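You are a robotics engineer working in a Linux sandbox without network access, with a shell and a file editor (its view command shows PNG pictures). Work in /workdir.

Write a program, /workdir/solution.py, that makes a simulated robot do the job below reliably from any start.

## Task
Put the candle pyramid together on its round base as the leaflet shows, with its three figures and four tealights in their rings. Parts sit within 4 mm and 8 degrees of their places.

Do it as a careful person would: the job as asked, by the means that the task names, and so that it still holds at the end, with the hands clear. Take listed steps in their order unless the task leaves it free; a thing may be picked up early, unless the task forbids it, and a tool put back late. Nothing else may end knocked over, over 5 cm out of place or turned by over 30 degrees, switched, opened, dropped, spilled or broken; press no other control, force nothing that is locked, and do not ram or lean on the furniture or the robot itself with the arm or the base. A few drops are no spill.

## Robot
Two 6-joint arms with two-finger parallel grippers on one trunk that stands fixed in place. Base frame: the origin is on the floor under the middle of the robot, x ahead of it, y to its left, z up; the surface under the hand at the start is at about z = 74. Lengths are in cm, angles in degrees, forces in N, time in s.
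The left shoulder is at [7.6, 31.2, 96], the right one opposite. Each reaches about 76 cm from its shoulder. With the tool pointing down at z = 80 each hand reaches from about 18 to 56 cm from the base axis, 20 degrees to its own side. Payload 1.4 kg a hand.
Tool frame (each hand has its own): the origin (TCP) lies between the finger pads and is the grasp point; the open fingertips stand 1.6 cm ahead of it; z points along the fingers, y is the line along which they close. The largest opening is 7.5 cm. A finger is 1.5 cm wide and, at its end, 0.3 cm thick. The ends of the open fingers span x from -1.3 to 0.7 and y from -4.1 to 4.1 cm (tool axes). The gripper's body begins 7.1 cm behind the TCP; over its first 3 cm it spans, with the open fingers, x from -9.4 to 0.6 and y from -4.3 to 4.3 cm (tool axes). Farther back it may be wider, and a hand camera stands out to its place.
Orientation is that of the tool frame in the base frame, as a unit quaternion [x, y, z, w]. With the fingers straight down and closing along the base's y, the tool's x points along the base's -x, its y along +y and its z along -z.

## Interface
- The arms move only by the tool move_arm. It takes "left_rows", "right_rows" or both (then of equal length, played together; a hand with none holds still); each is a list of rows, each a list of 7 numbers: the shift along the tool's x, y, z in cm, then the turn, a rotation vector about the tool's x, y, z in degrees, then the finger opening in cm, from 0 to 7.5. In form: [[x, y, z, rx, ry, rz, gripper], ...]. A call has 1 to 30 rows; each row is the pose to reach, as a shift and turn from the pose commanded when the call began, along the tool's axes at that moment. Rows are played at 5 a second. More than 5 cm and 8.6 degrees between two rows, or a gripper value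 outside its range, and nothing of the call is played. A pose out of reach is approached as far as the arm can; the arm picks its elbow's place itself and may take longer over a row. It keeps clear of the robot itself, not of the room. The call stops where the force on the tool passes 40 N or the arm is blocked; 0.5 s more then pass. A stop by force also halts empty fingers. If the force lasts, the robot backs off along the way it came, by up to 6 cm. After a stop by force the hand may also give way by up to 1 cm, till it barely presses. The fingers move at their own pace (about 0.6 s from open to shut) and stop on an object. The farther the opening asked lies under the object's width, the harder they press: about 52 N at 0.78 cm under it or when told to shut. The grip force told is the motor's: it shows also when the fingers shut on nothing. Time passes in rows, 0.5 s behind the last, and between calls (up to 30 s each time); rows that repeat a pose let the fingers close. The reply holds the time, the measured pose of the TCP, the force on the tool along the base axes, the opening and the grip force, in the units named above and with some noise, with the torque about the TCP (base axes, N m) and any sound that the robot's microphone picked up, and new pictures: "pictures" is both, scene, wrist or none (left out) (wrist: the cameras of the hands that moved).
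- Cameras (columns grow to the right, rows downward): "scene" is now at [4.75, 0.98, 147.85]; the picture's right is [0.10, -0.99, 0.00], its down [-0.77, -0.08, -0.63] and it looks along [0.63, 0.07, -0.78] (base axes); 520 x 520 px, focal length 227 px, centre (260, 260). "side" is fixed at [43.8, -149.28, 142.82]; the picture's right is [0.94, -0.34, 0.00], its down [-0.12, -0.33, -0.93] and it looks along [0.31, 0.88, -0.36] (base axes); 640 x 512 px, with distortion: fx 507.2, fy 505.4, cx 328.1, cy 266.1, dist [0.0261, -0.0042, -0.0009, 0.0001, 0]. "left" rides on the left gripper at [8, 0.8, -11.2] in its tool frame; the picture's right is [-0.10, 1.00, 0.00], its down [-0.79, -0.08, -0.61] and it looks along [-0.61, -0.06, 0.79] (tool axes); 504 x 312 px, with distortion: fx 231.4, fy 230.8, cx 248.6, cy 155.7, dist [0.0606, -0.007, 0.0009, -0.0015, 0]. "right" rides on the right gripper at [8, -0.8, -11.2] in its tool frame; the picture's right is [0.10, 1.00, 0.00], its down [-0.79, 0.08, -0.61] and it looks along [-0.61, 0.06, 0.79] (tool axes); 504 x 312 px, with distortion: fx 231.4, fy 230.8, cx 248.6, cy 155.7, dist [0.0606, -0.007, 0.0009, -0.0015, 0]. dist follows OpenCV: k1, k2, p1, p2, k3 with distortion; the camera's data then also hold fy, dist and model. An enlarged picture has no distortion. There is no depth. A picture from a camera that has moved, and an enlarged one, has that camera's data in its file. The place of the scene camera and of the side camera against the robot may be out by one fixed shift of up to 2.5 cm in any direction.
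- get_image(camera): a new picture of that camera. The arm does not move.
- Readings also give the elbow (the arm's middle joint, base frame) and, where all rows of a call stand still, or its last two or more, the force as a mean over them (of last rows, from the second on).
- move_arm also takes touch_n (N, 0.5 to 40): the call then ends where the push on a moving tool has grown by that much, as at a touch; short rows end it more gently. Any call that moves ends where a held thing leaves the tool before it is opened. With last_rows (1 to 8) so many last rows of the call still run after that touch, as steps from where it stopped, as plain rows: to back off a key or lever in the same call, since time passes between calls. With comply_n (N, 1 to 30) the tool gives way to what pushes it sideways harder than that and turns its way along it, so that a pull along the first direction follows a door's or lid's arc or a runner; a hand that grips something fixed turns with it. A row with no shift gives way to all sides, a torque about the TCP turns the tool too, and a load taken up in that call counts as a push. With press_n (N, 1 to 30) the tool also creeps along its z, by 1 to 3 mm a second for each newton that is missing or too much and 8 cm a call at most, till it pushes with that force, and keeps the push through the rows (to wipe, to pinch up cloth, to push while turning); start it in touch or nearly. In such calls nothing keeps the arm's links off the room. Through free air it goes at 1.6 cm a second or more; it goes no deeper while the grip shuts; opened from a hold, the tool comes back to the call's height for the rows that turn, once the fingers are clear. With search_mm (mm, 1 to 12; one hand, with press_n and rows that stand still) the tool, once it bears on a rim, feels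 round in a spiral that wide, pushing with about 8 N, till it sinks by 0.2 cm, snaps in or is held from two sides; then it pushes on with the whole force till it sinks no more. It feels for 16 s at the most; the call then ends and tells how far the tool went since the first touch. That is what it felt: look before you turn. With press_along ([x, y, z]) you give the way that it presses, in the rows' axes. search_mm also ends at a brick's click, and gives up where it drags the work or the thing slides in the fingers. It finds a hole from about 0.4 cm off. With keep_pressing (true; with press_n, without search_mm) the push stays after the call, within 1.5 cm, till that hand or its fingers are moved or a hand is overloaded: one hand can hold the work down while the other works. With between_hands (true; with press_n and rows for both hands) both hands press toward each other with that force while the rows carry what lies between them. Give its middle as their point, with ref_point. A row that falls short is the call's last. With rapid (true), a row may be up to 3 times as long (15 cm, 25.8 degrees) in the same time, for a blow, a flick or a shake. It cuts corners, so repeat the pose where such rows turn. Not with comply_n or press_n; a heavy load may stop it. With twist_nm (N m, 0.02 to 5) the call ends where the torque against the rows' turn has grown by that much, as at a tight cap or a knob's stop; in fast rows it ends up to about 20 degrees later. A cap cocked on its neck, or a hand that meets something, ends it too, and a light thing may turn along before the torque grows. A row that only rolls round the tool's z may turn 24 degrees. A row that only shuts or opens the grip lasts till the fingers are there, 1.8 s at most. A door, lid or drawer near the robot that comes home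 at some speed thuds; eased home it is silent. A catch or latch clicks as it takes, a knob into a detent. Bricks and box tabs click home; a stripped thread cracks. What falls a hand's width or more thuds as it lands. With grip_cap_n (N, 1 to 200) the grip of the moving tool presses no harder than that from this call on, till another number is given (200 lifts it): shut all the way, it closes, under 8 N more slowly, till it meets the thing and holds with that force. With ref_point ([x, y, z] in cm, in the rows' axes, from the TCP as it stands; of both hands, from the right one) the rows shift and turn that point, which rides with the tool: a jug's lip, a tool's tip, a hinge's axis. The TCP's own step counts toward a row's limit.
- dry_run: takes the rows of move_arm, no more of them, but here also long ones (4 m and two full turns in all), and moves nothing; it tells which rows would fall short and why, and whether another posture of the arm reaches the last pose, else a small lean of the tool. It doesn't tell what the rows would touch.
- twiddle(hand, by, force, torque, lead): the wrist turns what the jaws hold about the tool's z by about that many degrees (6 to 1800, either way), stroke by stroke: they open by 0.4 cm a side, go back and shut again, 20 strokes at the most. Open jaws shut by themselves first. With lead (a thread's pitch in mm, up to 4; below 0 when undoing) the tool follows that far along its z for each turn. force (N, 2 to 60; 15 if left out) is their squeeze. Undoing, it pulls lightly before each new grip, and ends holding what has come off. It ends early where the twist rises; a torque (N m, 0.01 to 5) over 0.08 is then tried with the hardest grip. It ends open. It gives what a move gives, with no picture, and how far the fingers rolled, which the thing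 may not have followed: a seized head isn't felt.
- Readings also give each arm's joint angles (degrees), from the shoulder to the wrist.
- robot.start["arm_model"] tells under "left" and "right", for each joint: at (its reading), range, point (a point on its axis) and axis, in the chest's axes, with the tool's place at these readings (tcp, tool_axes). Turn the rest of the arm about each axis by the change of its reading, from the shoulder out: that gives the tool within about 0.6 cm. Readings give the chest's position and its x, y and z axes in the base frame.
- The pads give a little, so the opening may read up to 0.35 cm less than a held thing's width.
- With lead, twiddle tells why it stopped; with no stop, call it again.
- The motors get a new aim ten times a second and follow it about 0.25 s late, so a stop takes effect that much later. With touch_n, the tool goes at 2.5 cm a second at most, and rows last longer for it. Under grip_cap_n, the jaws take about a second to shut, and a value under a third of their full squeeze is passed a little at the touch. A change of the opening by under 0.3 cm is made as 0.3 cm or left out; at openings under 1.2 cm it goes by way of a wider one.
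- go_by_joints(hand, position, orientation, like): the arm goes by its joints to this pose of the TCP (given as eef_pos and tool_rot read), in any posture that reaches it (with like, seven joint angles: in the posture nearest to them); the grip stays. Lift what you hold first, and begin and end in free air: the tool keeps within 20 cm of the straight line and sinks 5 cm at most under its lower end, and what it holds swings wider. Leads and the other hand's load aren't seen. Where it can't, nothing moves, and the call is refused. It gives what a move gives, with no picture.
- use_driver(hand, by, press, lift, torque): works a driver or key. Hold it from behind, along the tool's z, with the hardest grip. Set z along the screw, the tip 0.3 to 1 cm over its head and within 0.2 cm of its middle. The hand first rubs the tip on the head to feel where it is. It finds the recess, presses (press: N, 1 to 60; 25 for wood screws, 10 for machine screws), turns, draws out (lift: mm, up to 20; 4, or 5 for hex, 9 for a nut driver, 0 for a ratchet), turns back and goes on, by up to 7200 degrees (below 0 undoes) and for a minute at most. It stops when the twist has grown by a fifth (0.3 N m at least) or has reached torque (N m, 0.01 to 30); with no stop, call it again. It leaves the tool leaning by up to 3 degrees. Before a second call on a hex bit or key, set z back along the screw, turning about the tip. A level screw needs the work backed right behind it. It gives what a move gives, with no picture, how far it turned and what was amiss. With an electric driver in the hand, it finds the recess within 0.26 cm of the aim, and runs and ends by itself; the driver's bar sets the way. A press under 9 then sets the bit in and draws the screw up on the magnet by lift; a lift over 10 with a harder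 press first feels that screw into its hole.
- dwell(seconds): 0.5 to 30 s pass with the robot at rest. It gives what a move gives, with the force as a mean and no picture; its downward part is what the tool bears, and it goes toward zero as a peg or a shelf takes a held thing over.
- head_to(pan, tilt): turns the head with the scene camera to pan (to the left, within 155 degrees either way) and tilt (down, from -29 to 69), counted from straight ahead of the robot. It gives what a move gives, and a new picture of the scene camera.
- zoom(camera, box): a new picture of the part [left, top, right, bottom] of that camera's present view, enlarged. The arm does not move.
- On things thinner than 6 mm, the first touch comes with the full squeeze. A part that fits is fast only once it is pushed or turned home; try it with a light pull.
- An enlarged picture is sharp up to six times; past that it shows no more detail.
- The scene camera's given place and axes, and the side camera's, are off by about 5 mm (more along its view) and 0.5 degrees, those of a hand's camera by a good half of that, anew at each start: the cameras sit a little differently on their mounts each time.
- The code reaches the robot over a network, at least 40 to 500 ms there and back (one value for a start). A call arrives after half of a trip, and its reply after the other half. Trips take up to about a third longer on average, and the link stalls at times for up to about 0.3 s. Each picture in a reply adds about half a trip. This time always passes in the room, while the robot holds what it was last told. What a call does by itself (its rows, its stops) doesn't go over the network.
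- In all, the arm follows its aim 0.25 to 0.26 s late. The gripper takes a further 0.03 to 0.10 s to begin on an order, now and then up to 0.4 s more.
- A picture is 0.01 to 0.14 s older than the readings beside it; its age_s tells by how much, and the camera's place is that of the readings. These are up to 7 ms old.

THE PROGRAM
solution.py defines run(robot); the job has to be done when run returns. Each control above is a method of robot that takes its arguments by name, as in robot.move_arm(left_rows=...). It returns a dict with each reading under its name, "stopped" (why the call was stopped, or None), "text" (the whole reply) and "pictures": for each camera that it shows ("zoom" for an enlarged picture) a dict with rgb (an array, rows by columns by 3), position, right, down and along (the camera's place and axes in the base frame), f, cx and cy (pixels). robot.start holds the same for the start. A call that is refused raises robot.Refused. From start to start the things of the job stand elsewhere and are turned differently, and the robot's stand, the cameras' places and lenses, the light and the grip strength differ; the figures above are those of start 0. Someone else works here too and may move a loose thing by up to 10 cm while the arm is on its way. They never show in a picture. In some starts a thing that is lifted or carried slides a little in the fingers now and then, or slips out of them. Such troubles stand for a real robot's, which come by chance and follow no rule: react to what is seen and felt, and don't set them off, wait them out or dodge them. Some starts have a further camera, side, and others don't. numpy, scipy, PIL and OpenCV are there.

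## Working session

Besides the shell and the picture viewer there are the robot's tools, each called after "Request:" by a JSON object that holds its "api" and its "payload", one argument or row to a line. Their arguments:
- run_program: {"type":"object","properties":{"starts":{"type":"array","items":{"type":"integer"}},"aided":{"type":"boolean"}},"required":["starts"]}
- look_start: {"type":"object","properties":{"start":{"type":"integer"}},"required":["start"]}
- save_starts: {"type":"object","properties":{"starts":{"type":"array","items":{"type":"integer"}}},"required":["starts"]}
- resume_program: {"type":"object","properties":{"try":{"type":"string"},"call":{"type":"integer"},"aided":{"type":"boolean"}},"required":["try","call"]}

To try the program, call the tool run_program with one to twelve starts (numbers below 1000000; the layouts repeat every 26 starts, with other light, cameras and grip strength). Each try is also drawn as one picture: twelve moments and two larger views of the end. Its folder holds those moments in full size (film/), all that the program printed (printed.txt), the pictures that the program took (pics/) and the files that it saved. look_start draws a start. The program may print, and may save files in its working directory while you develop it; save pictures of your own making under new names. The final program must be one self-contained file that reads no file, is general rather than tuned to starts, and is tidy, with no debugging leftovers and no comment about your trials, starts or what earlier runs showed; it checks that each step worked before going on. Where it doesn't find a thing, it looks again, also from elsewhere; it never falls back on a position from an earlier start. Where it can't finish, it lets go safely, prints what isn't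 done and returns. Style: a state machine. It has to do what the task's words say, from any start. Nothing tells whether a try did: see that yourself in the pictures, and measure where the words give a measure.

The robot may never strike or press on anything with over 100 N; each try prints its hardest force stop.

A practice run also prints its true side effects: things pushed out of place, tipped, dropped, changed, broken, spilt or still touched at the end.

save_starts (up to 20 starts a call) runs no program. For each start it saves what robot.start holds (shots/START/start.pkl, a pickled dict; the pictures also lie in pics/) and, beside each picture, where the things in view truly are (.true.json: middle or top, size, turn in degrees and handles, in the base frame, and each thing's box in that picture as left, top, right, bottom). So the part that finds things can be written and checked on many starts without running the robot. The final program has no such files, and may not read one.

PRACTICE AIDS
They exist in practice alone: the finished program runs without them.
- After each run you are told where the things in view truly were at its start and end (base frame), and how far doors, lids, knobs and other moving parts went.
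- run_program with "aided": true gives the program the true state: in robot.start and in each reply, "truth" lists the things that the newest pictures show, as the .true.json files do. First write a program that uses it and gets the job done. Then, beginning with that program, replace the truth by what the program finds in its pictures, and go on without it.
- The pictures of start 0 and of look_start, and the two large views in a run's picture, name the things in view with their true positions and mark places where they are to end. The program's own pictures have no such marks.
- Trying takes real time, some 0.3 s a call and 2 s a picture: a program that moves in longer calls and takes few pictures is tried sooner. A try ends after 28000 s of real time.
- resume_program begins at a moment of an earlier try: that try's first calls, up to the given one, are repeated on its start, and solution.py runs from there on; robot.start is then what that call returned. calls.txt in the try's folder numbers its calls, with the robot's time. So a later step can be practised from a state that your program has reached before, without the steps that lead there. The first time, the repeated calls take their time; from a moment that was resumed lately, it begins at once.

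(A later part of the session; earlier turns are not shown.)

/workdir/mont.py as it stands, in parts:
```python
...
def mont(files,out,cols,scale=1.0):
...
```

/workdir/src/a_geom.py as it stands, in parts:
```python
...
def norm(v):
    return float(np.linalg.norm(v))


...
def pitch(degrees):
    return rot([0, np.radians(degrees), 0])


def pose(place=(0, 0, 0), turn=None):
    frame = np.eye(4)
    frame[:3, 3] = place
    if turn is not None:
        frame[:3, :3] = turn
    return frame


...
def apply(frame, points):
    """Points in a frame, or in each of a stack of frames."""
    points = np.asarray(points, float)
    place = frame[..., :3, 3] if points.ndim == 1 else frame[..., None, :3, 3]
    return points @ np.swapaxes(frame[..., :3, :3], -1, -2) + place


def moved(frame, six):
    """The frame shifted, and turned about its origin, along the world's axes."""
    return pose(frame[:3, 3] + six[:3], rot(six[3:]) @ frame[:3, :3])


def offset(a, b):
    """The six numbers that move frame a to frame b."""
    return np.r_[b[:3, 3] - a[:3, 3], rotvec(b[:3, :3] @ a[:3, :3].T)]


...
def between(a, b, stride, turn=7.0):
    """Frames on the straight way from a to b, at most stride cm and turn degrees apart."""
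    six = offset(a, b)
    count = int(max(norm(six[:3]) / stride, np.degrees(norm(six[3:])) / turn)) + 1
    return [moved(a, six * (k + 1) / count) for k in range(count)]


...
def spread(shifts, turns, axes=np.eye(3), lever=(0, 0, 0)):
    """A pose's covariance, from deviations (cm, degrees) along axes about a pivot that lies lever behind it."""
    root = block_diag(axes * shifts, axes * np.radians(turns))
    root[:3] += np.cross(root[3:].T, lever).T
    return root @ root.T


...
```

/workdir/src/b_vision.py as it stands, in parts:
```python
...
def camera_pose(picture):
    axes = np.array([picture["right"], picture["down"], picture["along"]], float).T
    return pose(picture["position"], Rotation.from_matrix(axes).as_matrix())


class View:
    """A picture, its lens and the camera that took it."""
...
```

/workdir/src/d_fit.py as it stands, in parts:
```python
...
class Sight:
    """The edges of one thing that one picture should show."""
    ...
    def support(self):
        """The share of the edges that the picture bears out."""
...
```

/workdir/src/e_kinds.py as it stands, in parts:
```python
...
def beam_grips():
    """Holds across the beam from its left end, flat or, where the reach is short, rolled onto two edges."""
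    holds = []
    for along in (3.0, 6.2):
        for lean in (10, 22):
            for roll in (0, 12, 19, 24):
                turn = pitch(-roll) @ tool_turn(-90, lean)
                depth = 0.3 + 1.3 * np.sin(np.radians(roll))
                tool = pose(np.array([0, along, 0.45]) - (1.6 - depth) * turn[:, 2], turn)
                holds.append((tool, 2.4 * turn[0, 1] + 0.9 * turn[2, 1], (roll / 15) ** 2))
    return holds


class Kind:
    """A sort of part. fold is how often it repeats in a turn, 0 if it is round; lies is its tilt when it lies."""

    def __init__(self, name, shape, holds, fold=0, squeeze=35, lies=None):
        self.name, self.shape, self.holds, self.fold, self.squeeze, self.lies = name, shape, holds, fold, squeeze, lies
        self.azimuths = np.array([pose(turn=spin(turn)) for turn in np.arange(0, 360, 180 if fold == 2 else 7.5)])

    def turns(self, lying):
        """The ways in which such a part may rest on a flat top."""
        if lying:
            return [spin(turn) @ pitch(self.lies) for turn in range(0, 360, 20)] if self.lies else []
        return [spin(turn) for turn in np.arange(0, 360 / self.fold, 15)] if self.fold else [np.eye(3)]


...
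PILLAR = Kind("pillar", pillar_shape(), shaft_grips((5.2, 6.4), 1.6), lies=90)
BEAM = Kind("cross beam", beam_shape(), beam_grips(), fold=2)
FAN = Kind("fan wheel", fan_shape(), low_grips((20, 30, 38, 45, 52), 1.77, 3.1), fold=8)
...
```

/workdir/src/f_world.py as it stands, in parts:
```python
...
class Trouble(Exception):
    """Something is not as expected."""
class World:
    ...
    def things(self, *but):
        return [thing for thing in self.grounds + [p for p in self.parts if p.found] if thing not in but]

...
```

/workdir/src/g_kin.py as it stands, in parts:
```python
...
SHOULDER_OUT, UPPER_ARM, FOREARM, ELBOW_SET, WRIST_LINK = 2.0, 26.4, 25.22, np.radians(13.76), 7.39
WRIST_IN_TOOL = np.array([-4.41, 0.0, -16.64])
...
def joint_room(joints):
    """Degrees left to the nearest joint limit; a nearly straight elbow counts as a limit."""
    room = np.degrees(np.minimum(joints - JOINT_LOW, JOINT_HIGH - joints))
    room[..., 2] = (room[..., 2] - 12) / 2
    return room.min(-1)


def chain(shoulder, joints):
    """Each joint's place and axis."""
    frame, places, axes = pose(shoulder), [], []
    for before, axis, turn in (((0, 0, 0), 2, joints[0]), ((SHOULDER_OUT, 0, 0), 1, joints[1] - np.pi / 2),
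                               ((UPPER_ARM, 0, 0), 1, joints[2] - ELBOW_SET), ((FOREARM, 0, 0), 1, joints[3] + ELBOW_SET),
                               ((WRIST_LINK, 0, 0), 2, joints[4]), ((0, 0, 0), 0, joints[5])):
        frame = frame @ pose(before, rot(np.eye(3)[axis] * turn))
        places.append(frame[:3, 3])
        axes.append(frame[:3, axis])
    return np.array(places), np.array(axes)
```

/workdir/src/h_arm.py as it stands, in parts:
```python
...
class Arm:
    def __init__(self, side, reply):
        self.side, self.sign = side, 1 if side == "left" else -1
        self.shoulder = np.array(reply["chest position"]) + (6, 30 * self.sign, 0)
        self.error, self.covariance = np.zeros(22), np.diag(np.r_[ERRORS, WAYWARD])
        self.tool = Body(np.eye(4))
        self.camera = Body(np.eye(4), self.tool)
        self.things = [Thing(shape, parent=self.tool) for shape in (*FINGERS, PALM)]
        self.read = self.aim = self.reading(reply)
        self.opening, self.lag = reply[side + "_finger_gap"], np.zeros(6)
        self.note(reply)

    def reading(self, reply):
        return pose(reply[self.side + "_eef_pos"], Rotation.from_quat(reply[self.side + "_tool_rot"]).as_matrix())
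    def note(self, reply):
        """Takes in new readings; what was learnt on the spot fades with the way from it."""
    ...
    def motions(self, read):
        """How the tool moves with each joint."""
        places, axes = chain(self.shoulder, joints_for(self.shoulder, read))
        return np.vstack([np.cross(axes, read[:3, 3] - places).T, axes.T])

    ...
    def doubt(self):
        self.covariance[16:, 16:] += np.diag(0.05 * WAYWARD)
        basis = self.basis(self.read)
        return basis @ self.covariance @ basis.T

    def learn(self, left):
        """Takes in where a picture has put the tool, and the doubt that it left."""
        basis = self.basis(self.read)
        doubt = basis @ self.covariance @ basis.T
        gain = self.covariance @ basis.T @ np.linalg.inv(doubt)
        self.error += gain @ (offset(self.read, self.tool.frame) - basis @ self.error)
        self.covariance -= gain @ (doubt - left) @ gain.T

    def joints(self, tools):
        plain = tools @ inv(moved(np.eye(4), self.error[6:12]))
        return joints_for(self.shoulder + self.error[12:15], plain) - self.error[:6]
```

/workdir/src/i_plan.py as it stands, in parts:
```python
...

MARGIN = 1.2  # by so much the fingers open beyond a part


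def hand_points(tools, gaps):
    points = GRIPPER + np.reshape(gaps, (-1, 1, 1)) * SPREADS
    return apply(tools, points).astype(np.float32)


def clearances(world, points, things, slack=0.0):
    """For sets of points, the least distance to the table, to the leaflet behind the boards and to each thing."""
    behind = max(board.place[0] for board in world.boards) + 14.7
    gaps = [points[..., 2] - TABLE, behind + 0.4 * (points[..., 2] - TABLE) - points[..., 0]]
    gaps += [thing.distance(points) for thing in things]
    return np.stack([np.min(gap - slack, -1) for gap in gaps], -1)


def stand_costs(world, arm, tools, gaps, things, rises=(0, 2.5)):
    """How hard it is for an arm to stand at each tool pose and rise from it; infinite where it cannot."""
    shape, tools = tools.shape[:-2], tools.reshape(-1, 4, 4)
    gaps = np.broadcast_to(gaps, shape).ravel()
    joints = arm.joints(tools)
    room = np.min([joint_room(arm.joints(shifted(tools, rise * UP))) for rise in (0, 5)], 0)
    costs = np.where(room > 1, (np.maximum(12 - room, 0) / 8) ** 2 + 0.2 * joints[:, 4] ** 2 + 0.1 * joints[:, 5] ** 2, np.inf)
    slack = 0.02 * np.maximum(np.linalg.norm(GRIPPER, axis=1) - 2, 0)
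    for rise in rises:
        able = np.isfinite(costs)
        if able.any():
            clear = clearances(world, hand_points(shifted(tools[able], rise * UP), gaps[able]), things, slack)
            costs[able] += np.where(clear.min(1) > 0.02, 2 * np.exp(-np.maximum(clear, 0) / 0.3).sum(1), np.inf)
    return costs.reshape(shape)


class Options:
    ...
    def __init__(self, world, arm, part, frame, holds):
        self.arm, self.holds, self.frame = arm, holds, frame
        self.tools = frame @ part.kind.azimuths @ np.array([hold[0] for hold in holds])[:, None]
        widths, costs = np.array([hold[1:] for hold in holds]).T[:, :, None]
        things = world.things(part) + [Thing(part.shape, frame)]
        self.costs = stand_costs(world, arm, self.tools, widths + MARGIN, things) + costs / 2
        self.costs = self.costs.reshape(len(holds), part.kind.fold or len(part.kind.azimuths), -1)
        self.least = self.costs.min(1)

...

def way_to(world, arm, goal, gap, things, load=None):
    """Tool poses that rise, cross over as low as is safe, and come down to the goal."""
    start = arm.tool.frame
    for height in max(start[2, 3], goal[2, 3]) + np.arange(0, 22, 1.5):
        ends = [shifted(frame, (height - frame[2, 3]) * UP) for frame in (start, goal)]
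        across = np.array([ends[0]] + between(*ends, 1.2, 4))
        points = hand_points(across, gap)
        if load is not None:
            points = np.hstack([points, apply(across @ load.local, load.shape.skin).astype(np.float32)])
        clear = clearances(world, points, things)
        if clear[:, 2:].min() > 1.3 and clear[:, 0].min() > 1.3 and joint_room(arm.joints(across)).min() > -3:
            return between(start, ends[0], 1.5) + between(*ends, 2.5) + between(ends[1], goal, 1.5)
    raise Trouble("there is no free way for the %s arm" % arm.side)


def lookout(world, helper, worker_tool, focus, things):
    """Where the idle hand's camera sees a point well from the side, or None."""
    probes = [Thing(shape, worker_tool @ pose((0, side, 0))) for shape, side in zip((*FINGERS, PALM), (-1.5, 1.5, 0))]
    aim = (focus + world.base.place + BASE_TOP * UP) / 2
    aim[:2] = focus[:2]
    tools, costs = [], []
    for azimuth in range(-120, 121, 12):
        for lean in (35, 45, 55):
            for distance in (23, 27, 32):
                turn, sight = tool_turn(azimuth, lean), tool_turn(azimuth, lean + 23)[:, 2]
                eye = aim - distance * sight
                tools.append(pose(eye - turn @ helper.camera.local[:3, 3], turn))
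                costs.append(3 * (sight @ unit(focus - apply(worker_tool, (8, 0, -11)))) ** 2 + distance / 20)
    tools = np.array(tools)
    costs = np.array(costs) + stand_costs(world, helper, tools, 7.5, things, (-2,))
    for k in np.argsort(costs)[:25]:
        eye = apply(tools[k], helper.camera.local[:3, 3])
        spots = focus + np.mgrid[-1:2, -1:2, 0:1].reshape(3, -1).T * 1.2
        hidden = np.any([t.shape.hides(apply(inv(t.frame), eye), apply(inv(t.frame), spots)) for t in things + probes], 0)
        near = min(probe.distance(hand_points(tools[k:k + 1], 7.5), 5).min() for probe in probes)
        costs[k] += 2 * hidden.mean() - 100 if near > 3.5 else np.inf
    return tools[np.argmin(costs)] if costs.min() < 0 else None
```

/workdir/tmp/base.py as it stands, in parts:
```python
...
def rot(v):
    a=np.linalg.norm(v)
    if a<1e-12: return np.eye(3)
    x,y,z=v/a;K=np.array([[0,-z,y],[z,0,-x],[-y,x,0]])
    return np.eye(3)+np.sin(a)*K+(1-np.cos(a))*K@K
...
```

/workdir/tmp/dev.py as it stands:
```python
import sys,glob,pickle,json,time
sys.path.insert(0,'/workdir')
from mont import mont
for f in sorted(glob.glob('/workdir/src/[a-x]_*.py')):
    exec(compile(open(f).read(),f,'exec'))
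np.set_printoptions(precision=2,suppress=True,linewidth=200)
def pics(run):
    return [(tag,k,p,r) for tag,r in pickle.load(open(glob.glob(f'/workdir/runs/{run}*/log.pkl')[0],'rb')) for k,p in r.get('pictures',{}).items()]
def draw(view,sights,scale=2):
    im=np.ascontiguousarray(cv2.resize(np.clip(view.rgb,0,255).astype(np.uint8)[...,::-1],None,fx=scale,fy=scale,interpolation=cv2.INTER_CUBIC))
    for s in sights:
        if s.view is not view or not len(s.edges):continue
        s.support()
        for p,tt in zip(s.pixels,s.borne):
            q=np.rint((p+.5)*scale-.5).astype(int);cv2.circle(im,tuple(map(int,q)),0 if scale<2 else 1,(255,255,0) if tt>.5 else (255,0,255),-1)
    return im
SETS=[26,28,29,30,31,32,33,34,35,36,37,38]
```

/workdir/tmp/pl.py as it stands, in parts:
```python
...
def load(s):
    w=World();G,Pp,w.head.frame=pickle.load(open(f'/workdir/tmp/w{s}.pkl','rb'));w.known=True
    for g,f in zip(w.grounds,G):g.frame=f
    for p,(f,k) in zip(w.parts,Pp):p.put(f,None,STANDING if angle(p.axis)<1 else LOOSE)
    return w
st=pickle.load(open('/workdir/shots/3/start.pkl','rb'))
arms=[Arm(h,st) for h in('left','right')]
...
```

```bash
cd /workdir && cat tmp/fing.py | head -60; python - <<'E'
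import pickle
L=pickle.load(open('/workdir/runs/008_start26/log.pkl','rb'))
for t,r in L[:9]:
    print(t,[k for k in r if k not in('text',)][:30], {k:{a:(b if a!='rgb' else b.shape) for a,b in p.items()} for k,p in r.get('pictures',{}).items()} if t in('open','openz') else '')
print(L[1][1]['truth'][:3])
E
head -c 1500 runs/008_start26/calls.txt; ls runs/008_start26
```

```text
exec(open('/workdir/tmp/dev.py').read())
from scipy.optimize import least_squares
# silhouette points of the finger tips, for all starts
MOUNT={'left':pose((8.02,.79,-11.15),rot(np.radians([-28.47,-31.35,91.78]))),'right':pose((7.97,-.79,-11.15),rot(np.radians([-30.61,-27.68,81.09])))}
rows=[]
for s in SETS:
    P=pics(f'008_start{s}')
    for i,(tag,k,p,r) in enumerate(P):
        if tag in('openz','narrowz'):
            h=P[i-1][1];gap=P[i-1][3][h+'_finger_gap']
            v=View(p,Body(MOUNT[h]))
            L=np.log(v.rgb[...,0]+12)
            out=[]
            for side in(-1,1):
                c=v.project(np.array([.4,side*(gap/2+.1),1.55]))
                x0,y0=int(c[0])-45,int(c[1])-45
                x0=max(x0,0);y0=max(y0,0)
                w=v.rgb[y0:y0+110,x0:x0+90,0]
                bg=np.median(w[:8]);fg=np.percentile(w,3)
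                m=w<(bg+fg)/2
                n,lab,st,_=cv2.connectedComponentsWithStats(m.astype(np.uint8))
                j=1+np.argmax(st[1:,4]);top=st[j,1]
                xs=np.flatnonzero(lab[top+2]==j).mean()
                out.append((x0+xs,y0+top-.5,bg,fg,top))
            rows.append((s,h,gap,v,out))
            if s<30:print(s,h,gap,np.array(out).ravel())
ok=[r for r in rows if all(o[2]>120 and o[4]>3 for o in r[4])]
keys=sorted({r[:2] for r in ok});print(len(ok),len(keys))
def res(x):
    tip=x[:3];e=[]
    for s,h,gap,v,out in ok:
        d=x[3+3*keys.index((s,h)):][:3]
        v.camera.local=shifted(MOUNT[h],d)
        for side,o in zip((-1,1),out):
            e+=list(v.project(np.array([tip[0],side*(gap/2+tip[1]),tip[2]]))-o[:2])
    return np.r_[e,x[3:]/.3*.7]
x=least_squares(res,np.r_[.4,.1,1.55,np.zeros(3*len(keys))],loss='soft_l1').x
print('tip',x[:3],'rms',np.sqrt(np.mean(res(x)[:4*len(ok)]**2)));D=x[3:].reshape(-1,3);print(D.T,D.std(0))
def tipshape(g,side):
    c=[(g[0],g[1],g[2]),(g[0],g[3],g[2]),(g[4],g[1],g[2]),(g[4],g[3],g[2]),(g[5],g[6],-.8),(g[5],g[7],-.8),(g[8],g[9],-.8),(g[8],g[10],-.8)]
    return Shape(.04).hull(np.array(c)*(1,side,1),DARK,drawn=lambda a,b:max(a[2],b[2])>0)
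g=np.array([.6,0.02,1.55,.3,-.6,.65,0,.76,-2.7,0,.76])
def sights(g,r):
    s,h,gap,v,out=r
    v.camera.local=shifted(MOUNT[h],D[keys.index((s,h))])
    S=[Sight(v,Thing(tipshape(g,k),pose((0,k*gap/2,0)))) for k in(-1,1)]
    for q in S:
        q.edges=q.edges[q.cue==DARK];q.cue=q.cue[q.cue==DARK]
    return S
def cost(g): return -np.mean([q.support() for r in ok[::2] for q in sights(g,r)])
best=cost(g);print(best)
for st in(.08,.04,.02):
  for rep in range(2):
    for i in range(len(g)):
        for sg in(1,-1):
            while True:
                t=g.copy();t[i]+=sg*st;c=cost(t)
                if c<best-1e-4:g,best=t,c
                else:break
  print(g,best)
start ['stopped', 'clock', 'left_eef_pos', 'left_tool_rot', 'left_force', 'left_ft_torque', 'left_finger_gap', 'left_grasp_force', 'left_joint angles', 'left_elbow', 'right_eef_pos', 'right_tool_rot', 'right_force', 'right_ft_torque', 'right_finger_gap', 'right_grasp_force', 'right_joint angles', 'right_elbow', 'chest position', 'chest axes', 'head pan, tilt', 'truth', 'pictures', 'arm_model'] 
head ['stopped', 'clock', 'left_eef_pos', 'left_tool_rot', 'left_force', 'left_ft_torque', 'left_finger_gap', 'left_grasp_force', 'left_joint angles', 'left_elbow', 'right_eef_pos', 'right_tool_rot', 'right_force', 'right_ft_torque', 'right_finger_gap', 'right_grasp_force', 'right_joint angles', 'right_elbow', 'chest position', 'chest axes', 'head pan, tilt', 'truth', 'pictures'] 
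tile ['stopped', '4.00 times; it has an f, cx and cy of its own', 'truth', 'pictures'] 
tile ['stopped', '4.00 times; it has an f, cx and cy of its own', 'truth', 'pictures'] 
tile ['stopped', '4.00 times; it has an f, cx and cy of its own', 'truth', 'pictures'] 
open ['stopped', 'clock', 'left_eef_pos', 'left_tool_rot', 'left_force', 'left_mean force', 'left_ft_torque', 'left_finger_gap', 'left_grasp_force', 'left_joint angles', 'left_elbow', 'right_eef_pos', 'right_tool_rot', 'right_force', 'right_mean force', 'right_ft_torque', 'right_finger_gap', 'right_grasp_force', 'right_joint angles', 'right_elbow', "left joints allow a turn about the tool's z of", 'chest position', 'chest axes', 'head pan, tilt', 'truth', 'pictures'] {'left': {'position': array([ 11.84,  52.91, 111.02]), 'right': array([0.0988, 0.9951, 0.0056]), 'down': array([ 0.7909, -0.082 ,  0.6065]), 'along': array([ 0.6039, -0.0554, -0.7951]), 'f': 231.4, 'cx': 248.6, 'cy': 155.7, 'fy': 230.8, 'dist': array([ 0.0606, -0.007 ,  0.0009, -0.0015,  0.    ]), 'model': 'radial', 'age_s': 0.035, 'rgb': (312, 504, 3)}}
openz ['stopped', '3.01 times; it has an f, cx and cy of its own', 'truth', 'pictures'] {'zoom': {'position': array([ 11.84,  52.91, 111.02]), 'right': array([0.0988, 0.9951, 0.0056]), 'down': array([ 0.7909, -0.082 ,  0.6065]), 'along': array([ 0.6039, -0.0554, -0.7951]), 'f': 696.1, 'cx': 250.4, 'cy': 167.4, 'age_s': 0.045, 'rgb': (313, 504, 3)}}
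narrow ['stopped', 'clock', 'left_eef_pos', 'left_tool_rot', 'left_force', 'left_mean force', 'left_ft_torque', 'left_finger_gap', 'left_grasp_force', 'left_joint angles', 'left_elbow', 'right_eef_pos', 'right_tool_rot', 'right_force', 'right_mean force', 'right_ft_torque', 'right_finger_gap', 'right_grasp_force', 'right_joint angles', 'right_elbow', "left joints allow a turn about the tool's z of", 'chest position', 'chest axes', 'head pan, tilt', 'truth', 'pictures'] 
narrowz ['stopped', '3.01 times; it has an f, cx and cy of its own', 'truth', 'pictures'] 
[{'name': 'round pyramid base', 'centre': [51.5, 7.0, 75.5], 'size': [22.0, 22.0, 3.0], 'yaw': -90.0, 'tilt': 0, 'foot_top_z': [74.0, 77.0]}, {'name': 'pyramid spindle', 'centre': [60.0, 24.0, 81.7], 'size': [2.4, 2.4, 13.3], 'yaw': -90.0, 'tilt': 0, 'foot_top_z': [75.1, 88.4]}, {'name': 'turned pyramid pillar', 'centre': [54.0, 24.0, 79.9], 'size': [1.7, 1.7, 9.7], 'yaw': -90.0, 'tilt': 0, 'foot_top_z': [75.1, 84.8]}]
1 1.2 s move_arm
2 3.8 s move_arm
3 4.8 s head_to
4 5.0 s zoom
5 5.1 s zoom
6 5.2 s zoom
7 6.4 s move_arm
8 6.5 s zoom
9 8.5 s move_arm
10 8.6 s zoom
11 11.0 s move_arm
12 13.2 s move_arm
13 15.0 s move_arm
14 18.0 s move_arm
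15 19.2 s move_arm
16 19.3 s zoom
17 21.3 s move_arm
18 21.4 s zoom
19 24.6 s move_arm
20 26.9 s move_arm
21 28.7 s move_arm
22 32.3 s move_arm
calls.txt
film
film.png
log.pkl
pics
printed.txt
solution.py
```

```bash
cd /workdir && python - <<'E'
import re
def sub(f,a,b):
    s=open(f).read();assert s.count(a)==1,(f,a,s.count(a));open(f,'w').write(s.replace(a,b))
s=open('src/g_kin.py').read()
s=s[:s.index('def chain')]+'''def chain(shoulder, joints):
    """Each joint's place and axis, and the tool's pose."""
    frame, places, axes = pose(shoulder), [], []
    for before, axis, turn in (((0, 0, 0), 2, joints[0]), ((SHOULDER_OUT, 0, 0), 1, joints[1] - np.pi / 2),
                               ((UPPER_ARM, 0, 0), 1, joints[2] - ELBOW_SET), ((FOREARM, 0, 0), 1, joints[3] + ELBOW_SET),
                               ((WRIST_LINK, 0, 0), 2, joints[4]), ((0, 0, 0), 0, joints[5])):
        frame = frame @ pose(before, rot(np.eye(3)[axis] * turn))
        places.append(frame[:3, 3])
        axes.append(frame[:3, axis])
    return np.array(places), np.array(axes), frame @ pose(turn=pitch(90)) @ pose(-WRIST_IN_TOOL)
'''
open('src/g_kin.py','w').write(s)
sub('src/h_arm.py','places, axes = chain(','places, axes, _ = chain(')
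open('src/h_arm.py','a').write('''
    def tools(self, joints):
        plain = np.array([chain(self.shoulder + self.error[12:15], q + self.error[:6])[2] for q in joints])
        return plain @ moved(np.eye(4), self.error[6:12])
''')
sub('src/h_arm.py','''        self.opening, self.lag = reply[side + "_finger_gap"], np.zeros(6)
''','''        self.opening, self.lag = reply[side + "_finger_gap"], np.zeros(6)
        self.lens = self.load = None
        self.width = 0.0
''')
sub('src/e_kinds.py','''                depth = 0.3 + 1.3 * np.sin(np.radians(roll))
                tool = pose(np.array([0, along, 0.45]) - (1.6 - depth) * turn[:, 2], turn)
                holds.append((tool, 2.4 * turn[0, 1] + 0.9 * turn[2, 1], (roll / 15) ** 2))''',
'''                depth = 0.45 if roll else 0.25
                tool = pose(np.array([0, along, 0.45]) - (1.6 - depth) * turn[:, 2], turn)
                holds.append((tool, 2.4 * turn[0, 1] + 0.9 * turn[2, 1], (roll / 15) ** 2))''')
sub('src/e_kinds.py','''        for lean in (10, 22):
            for roll in (0, 12, 19, 24):''','''        for lean in (0, 10):
            for roll in (0, 20):''')
sub('src/e_kinds.py','''    """A sort of part. fold is how often it repeats in a turn, 0 if it is round; lies is its tilt when it lies."""

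    def __init__(self, name, shape, holds, fold=0, squeeze=35, lies=None):
        self.name, self.shape, self.holds, self.fold, self.squeeze, self.lies = name, shape, holds, fold, squeeze, lies
''','''    """A sort of part.

    fold is how often it repeats in a turn, 0 if it is round; lies is its tilt when it lies;
    margin is how far the fingers open beyond it.
    """

    def __init__(self, name, shape, holds, fold=0, squeeze=35, lies=None, margin=1.2):
        self.name, self.shape, self.holds, self.fold = name, shape, holds, fold
        self.squeeze, self.lies, self.margin = squeeze, lies, margin
''')
sub('src/e_kinds.py','beam_grips(), fold=2)','beam_grips(), fold=2, margin=0.8)')
sub('src/i_plan.py','''MARGIN = 1.2  # by so much the fingers open beyond a part

''','''BERTH = 1.3  # a hand on its way keeps so far from things

''')
sub('src/i_plan.py','widths + MARGIN','widths + part.kind.margin')
sub('src/i_plan.py','for rise in (0, 5)], 0)\n    costs = np.where(room > 1,','for rise in (0, 3)], 0)\n    costs = np.where(room > 0,')
s=open('src/i_plan.py').read()
a=s.index('def way_to');b=s.index('def lookout')
s=s[:a]+'''def way_to(world, arm, goal, things):
    """Tool poses that rise, cross over to the goal by the joints as low as is safe, and come down to it."""
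    start = arm.tool.frame
    ends = arm.joints(np.array([start, goal]))
    count = int(max(norm(goal[:3, 3] - start[:3, 3]) / 2.4, np.degrees(np.abs(ends[1] - ends[0]).max()) / 6)) + 1
    tools = arm.tools(np.linspace(*ends, 2 * count + 1))
    tools[0], tools[-1] = start, goal
    points = hand_points(tools, max(arm.gap, arm.opening))
    if arm.load:
        points = np.hstack([points, apply(tools @ arm.load.local, arm.load.shape.skin).astype(np.float32)])
    lifts, free = np.full(len(tools), 20.0), np.ones(len(tools), bool)
    while free.any():
        free[free] = clearances(world, points[free] + np.float32(np.outer(lifts[free] - 1, UP))[:, None], things).min(1) > BERTH
        lifts[free] -= 1
        free &= lifts > 0
    heights = tools[:, 2, 3] + lifts
    steps = np.abs(np.arange(len(tools))[:, None] - np.arange(len(tools)))
    heights = np.max(heights - 1.2 * np.maximum(steps - 2, 0), 1)
    tools[:, 2, 3] = np.minimum(np.maximum.accumulate(heights), np.maximum.accumulate(heights[::-1])[::-1])
    if lifts.max() == 20 or joint_room(arm.joints(tools)).min() < -4:
        raise Trouble("there is no free way for the %s arm" % arm.side)
    return [*between(start, tools[0], 1.2), *tools[::2], tools[-1], *between(tools[-1], goal, 1.2)]


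'''+s[b:]
open('src/i_plan.py','w').write(s)
E
cat > tmp/lk.py <<'E'
__name__='x'
exec(open('/workdir/tmp/pl.py').read())
A=arms[0];print(offset(A.read,A.tools(A.joints(A.read[None]))[0]))
ims=[]
for s in map(int,sys.argv[1:]) if sys.argv[1:] else SETS:
    w=load(s);L=pickle.load(open(f'/workdir/runs/008_start{s}/log.pkl','rb'));st=L[0][1]
    AR={h:Arm(h,st) for h in('left','right')}
    for a in AR.values():a.camera.local=inv(a.read)@camera_pose(st['pictures'][a.side])
    out=f'{s}'
    for i,(tag,r) in enumerate(L):
        if 'clock' in r:
            for a in AR.values():a.note(r)
        if tag=='openz':
            a=AR[list(L[i-1][1]['pictures'])[0]];v=View(r['pictures']['zoom'],a.camera);was=a.camera.local
            S=[Sight(v,f) for f in a.things[:2]]
            fit(S,{a.camera:spread((.25,)*3,(.05,)*3)},(5,3,1.8,1.2,.8))
            out+=f"\n  {a.side} mount {offset(was,a.camera.local)[:3]} {S[0].support():.2f} {S[1].support():.2f}"
        if tag in('board','base'):
            t0=time.time()
            h=list(r['pictures'])[0];a=AR[h];v=View(r['pictures'][h],a.camera);was=a.tool.frame
            occ=w.things()+a.things
            S=[Sight(v,t,occ,250) for t in w.things()];S=[q for q in S if q.share>.1]
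            left=fit(S,{a.tool:a.doubt(),**{q.thing:q.thing.doubt for q in S}});a.learn(left[a.tool])
            d=offset(was,a.tool.frame)
            out+=f"|{tag} {norm(d[:3]):.2f}cm {np.degrees(norm(d[3:])):.1f}d s={sum(q.support()*q.weight.sum() for q in S)/sum(q.weight.sum() for q in S):.2f} t={time.time()-t0:.1f}"
            ims.append(draw(v,S,1))
    print(out,flush=True)
mont(ims[:6],'/workdir/tmp/a.png',3,1)
E
OMP_NUM_THREADS=1 python tmp/lk.py; OMP_NUM_THREADS=1 python tmp/pl.py 26 28 29
```

```text
[ 0.  0.  0.  0. -0. -0.]
26
  left mount [-0.11  0.04  0.3 ] 0.90 0.90|board 1.35cm 1.8d s=0.79 t=0.6|base 0.19cm 0.8d s=0.84 t=0.4|base 0.23cm 1.0d s=0.75 t=0.3
  right mount [ 0.04 -0.2   0.03] 0.72 0.83|board 1.35cm 5.0d s=0.83 t=0.6|base 0.23cm 0.6d s=0.77 t=0.4|base 0.20cm 2.1d s=0.67 t=0.4
28
  left mount [-0.29 -0.29  0.25] 0.89 0.90|board 2.59cm 3.4d s=0.82 t=0.6|base 0.45cm 0.8d s=0.86 t=0.4|base 0.24cm 0.5d s=0.80 t=0.3
  right mount [-0.3  -0.18  0.13] 0.70 0.87|board 2.39cm 4.0d s=0.80 t=0.5|base 0.32cm 0.6d s=0.75 t=0.5|base 0.12cm 0.7d s=0.61 t=0.3
29
  left mount [-0.21 -0.08  0.11] 0.91 0.89|board 1.96cm 3.2d s=0.78 t=0.6|base 0.30cm 0.8d s=0.82 t=0.4|base 0.11cm 1.0d s=0.72 t=0.3
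  right mount [ 0.3   0.1  -0.17] 0.86 0.85|board 1.85cm 3.2d s=0.83 t=0.5|base 0.35cm 0.5d s=0.79 t=0.5|base 0.14cm 0.1d s=0.65 t=0.4
30
  left mount [-0.07  0.13 -0.06] 0.90 0.91|board 2.67cm 3.3d s=0.80 t=0.6|base 0.87cm 0.9d s=0.85 t=0.4|base 0.28cm 0.8d s=0.80 t=0.3
  right mount [-0.05  0.05  0.16] 0.92 0.87|board 2.81cm 3.5d s=0.82 t=0.6|base 0.31cm 0.5d s=0.79 t=0.4|base 0.22cm 0.3d s=0.68 t=0.4
31
  left mount [ 0.15 -0.1  -0.53] 0.90 0.90|board 1.03cm 7.3d s=0.80 t=0.6|base 1.43cm 1.1d s=0.80 t=0.3|base 0.50cm 1.7d s=0.72 t=0.2
  right mount [ 0.16 -0.14  0.04] 0.72 0.87|board 1.41cm 1.3d s=0.84 t=0.4|base 0.26cm 0.7d s=0.82 t=0.4|base 0.15cm 0.1d s=0.70 t=0.3
32
  left mount [ 0.35  0.02 -0.08] 0.91 0.90|board 1.85cm 5.8d s=0.80 t=0.6|base 0.30cm 0.4d s=0.84 t=0.4|base 0.11cm 1.3d s=0.79 t=0.2
  right mount [ 0.37 -0.04 -0.52] 0.85 0.86|board 2.11cm 5.5d s=0.80 t=0.4|base 0.88cm 1.0d s=0.76 t=0.2|base 0.31cm 1.4d s=0.62 t=0.2
33
  left mount [-0.19 -0.28  0.5 ] 0.92 0.86|board 2.39cm 2.2d s=0.76 t=0.4|base 0.94cm 0.9d s=0.84 t=0.3|base 0.30cm 0.5d s=0.74 t=0.4
  right mount [-0.06  0.13 -0.14] 0.92 0.89|board 2.25cm 5.1d s=0.84 t=0.4|base 0.34cm 0.7d s=0.79 t=0.4|base 0.36cm 1.4d s=0.65 t=0.2
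34
  left mount [-0.15  0.08  0.36] 0.92 0.86|board 1.88cm 5.5d s=0.77 t=0.5|base 0.35cm 0.6d s=0.83 t=0.3|base 0.31cm 2.6d s=0.76 t=0.3
  right mount [ 0.06  0.07 -0.02] 0.18 0.88|board 1.24cm 4.2d s=0.83 t=0.5|base 0.27cm 0.6d s=0.80 t=0.4|base 0.51cm 0.6d s=0.67 t=0.3
35
  left mount [-0.21 -0.42 -0.09] 0.89 0.90|board 2.22cm 2.7d s=0.80 t=0.6|base 0.25cm 0.6d s=0.86 t=0.4|base 0.19cm 1.5d s=0.80 t=0.3
  right mount [-0.07  0.03  0.07] 0.72 0.90|board 2.21cm 7.0d s=0.83 t=0.5|base 0.39cm 0.5d s=0.79 t=0.4|base 0.40cm 1.2d s=0.66 t=0.4
36
  left mount [-0.04  0.08 -0.2 ] 0.91 0.90|board 2.39cm 3.1d s=0.81 t=0.7|base 0.24cm 0.1d s=0.88 t=0.5|base 0.10cm 1.0d s=0.80 t=0.2
  right mount [0.07 0.3  0.06] 0.64 0.87|board 1.90cm 3.6d s=0.83 t=0.3|base 0.28cm 0.8d s=0.78 t=0.3|base 0.27cm 1.0d s=0.62 t=0.2
37
  left mount [-0.22 -0.09 -0.05] 0.81 0.91|board 2.71cm 3.3d s=0.81 t=0.6|base 0.33cm 0.5d s=0.86 t=0.3|base 0.16cm 0.9d s=0.79 t=0.3
  right mount [ 0.43 -0.   -0.43] 0.68 0.88|board 2.42cm 3.3d s=0.82 t=0.5|base 0.22cm 0.5d s=0.78 t=0.4|base 0.15cm 1.5d s=0.67 t=0.4
38
  left mount [-0.02 -0.25  0.08] 0.89 0.89|board 2.72cm 4.4d s=0.78 t=0.6|base 0.65cm 0.7d s=0.85 t=0.4|base 0.28cm 1.3d s=0.79 t=0.4
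  right mount [ 0.19  0.02 -0.36] 0.86 0.86|board 2.84cm 1.5d s=0.83 t=0.6|base 0.42cm 0.7d s=0.76 t=0.5|base 0.11cm 0.6d s=0.63 t=0.4
655
26 y0=6 |tea 1 l-45/30>-23|tea 1 r22/30>30|tea 1 r15/30>45|tea 1 r-45/20>37|spi 1 l-8/35>-30|tur 1 l-8/45>-8|fir 2 r53/56>67|fir 2 l75/50>-53|sno 2 l8/39>-0|pil 1 l-8/35>-23|pil 1 l-8/25>-23|cro 6 l-90/0>-90|fan 1 r-4/38>52 t=14
28 y0=12 |tea 1 l-45/20>-15|tea 1 l-53/30>-22|tea 1 l-37/30>-15|tea 2 l-15/49>-30|spi 1 l0/35>-22|tur 1 l-7/45>-7|fir 2 l22/50>53|fir 3 l82/32>-112|sno 2 l-60/45>-15|pil 1 l0/25>-22|pil 1 l0/25>-15|cro 5 l-90/0>-90|fan 1 r8/45>53 t=11
29 y0=-1 |tea 2 r15/38>37|tea 1 r15/30>22|tea 1 r0/20>37|tea 2 r-67/20>30|spi 1 l-15/35>-38|tur 1 l-8/45>-8|fir 4 l-82/56>-53|fir 3 l60/50>-53|sno 2 l-7/45>-23|pil 1 l-23/35>-30|pil 1 l-15/25>-30|cro 6 l-90/-0>-90|fan 1 r-4/30>37 t=14
```

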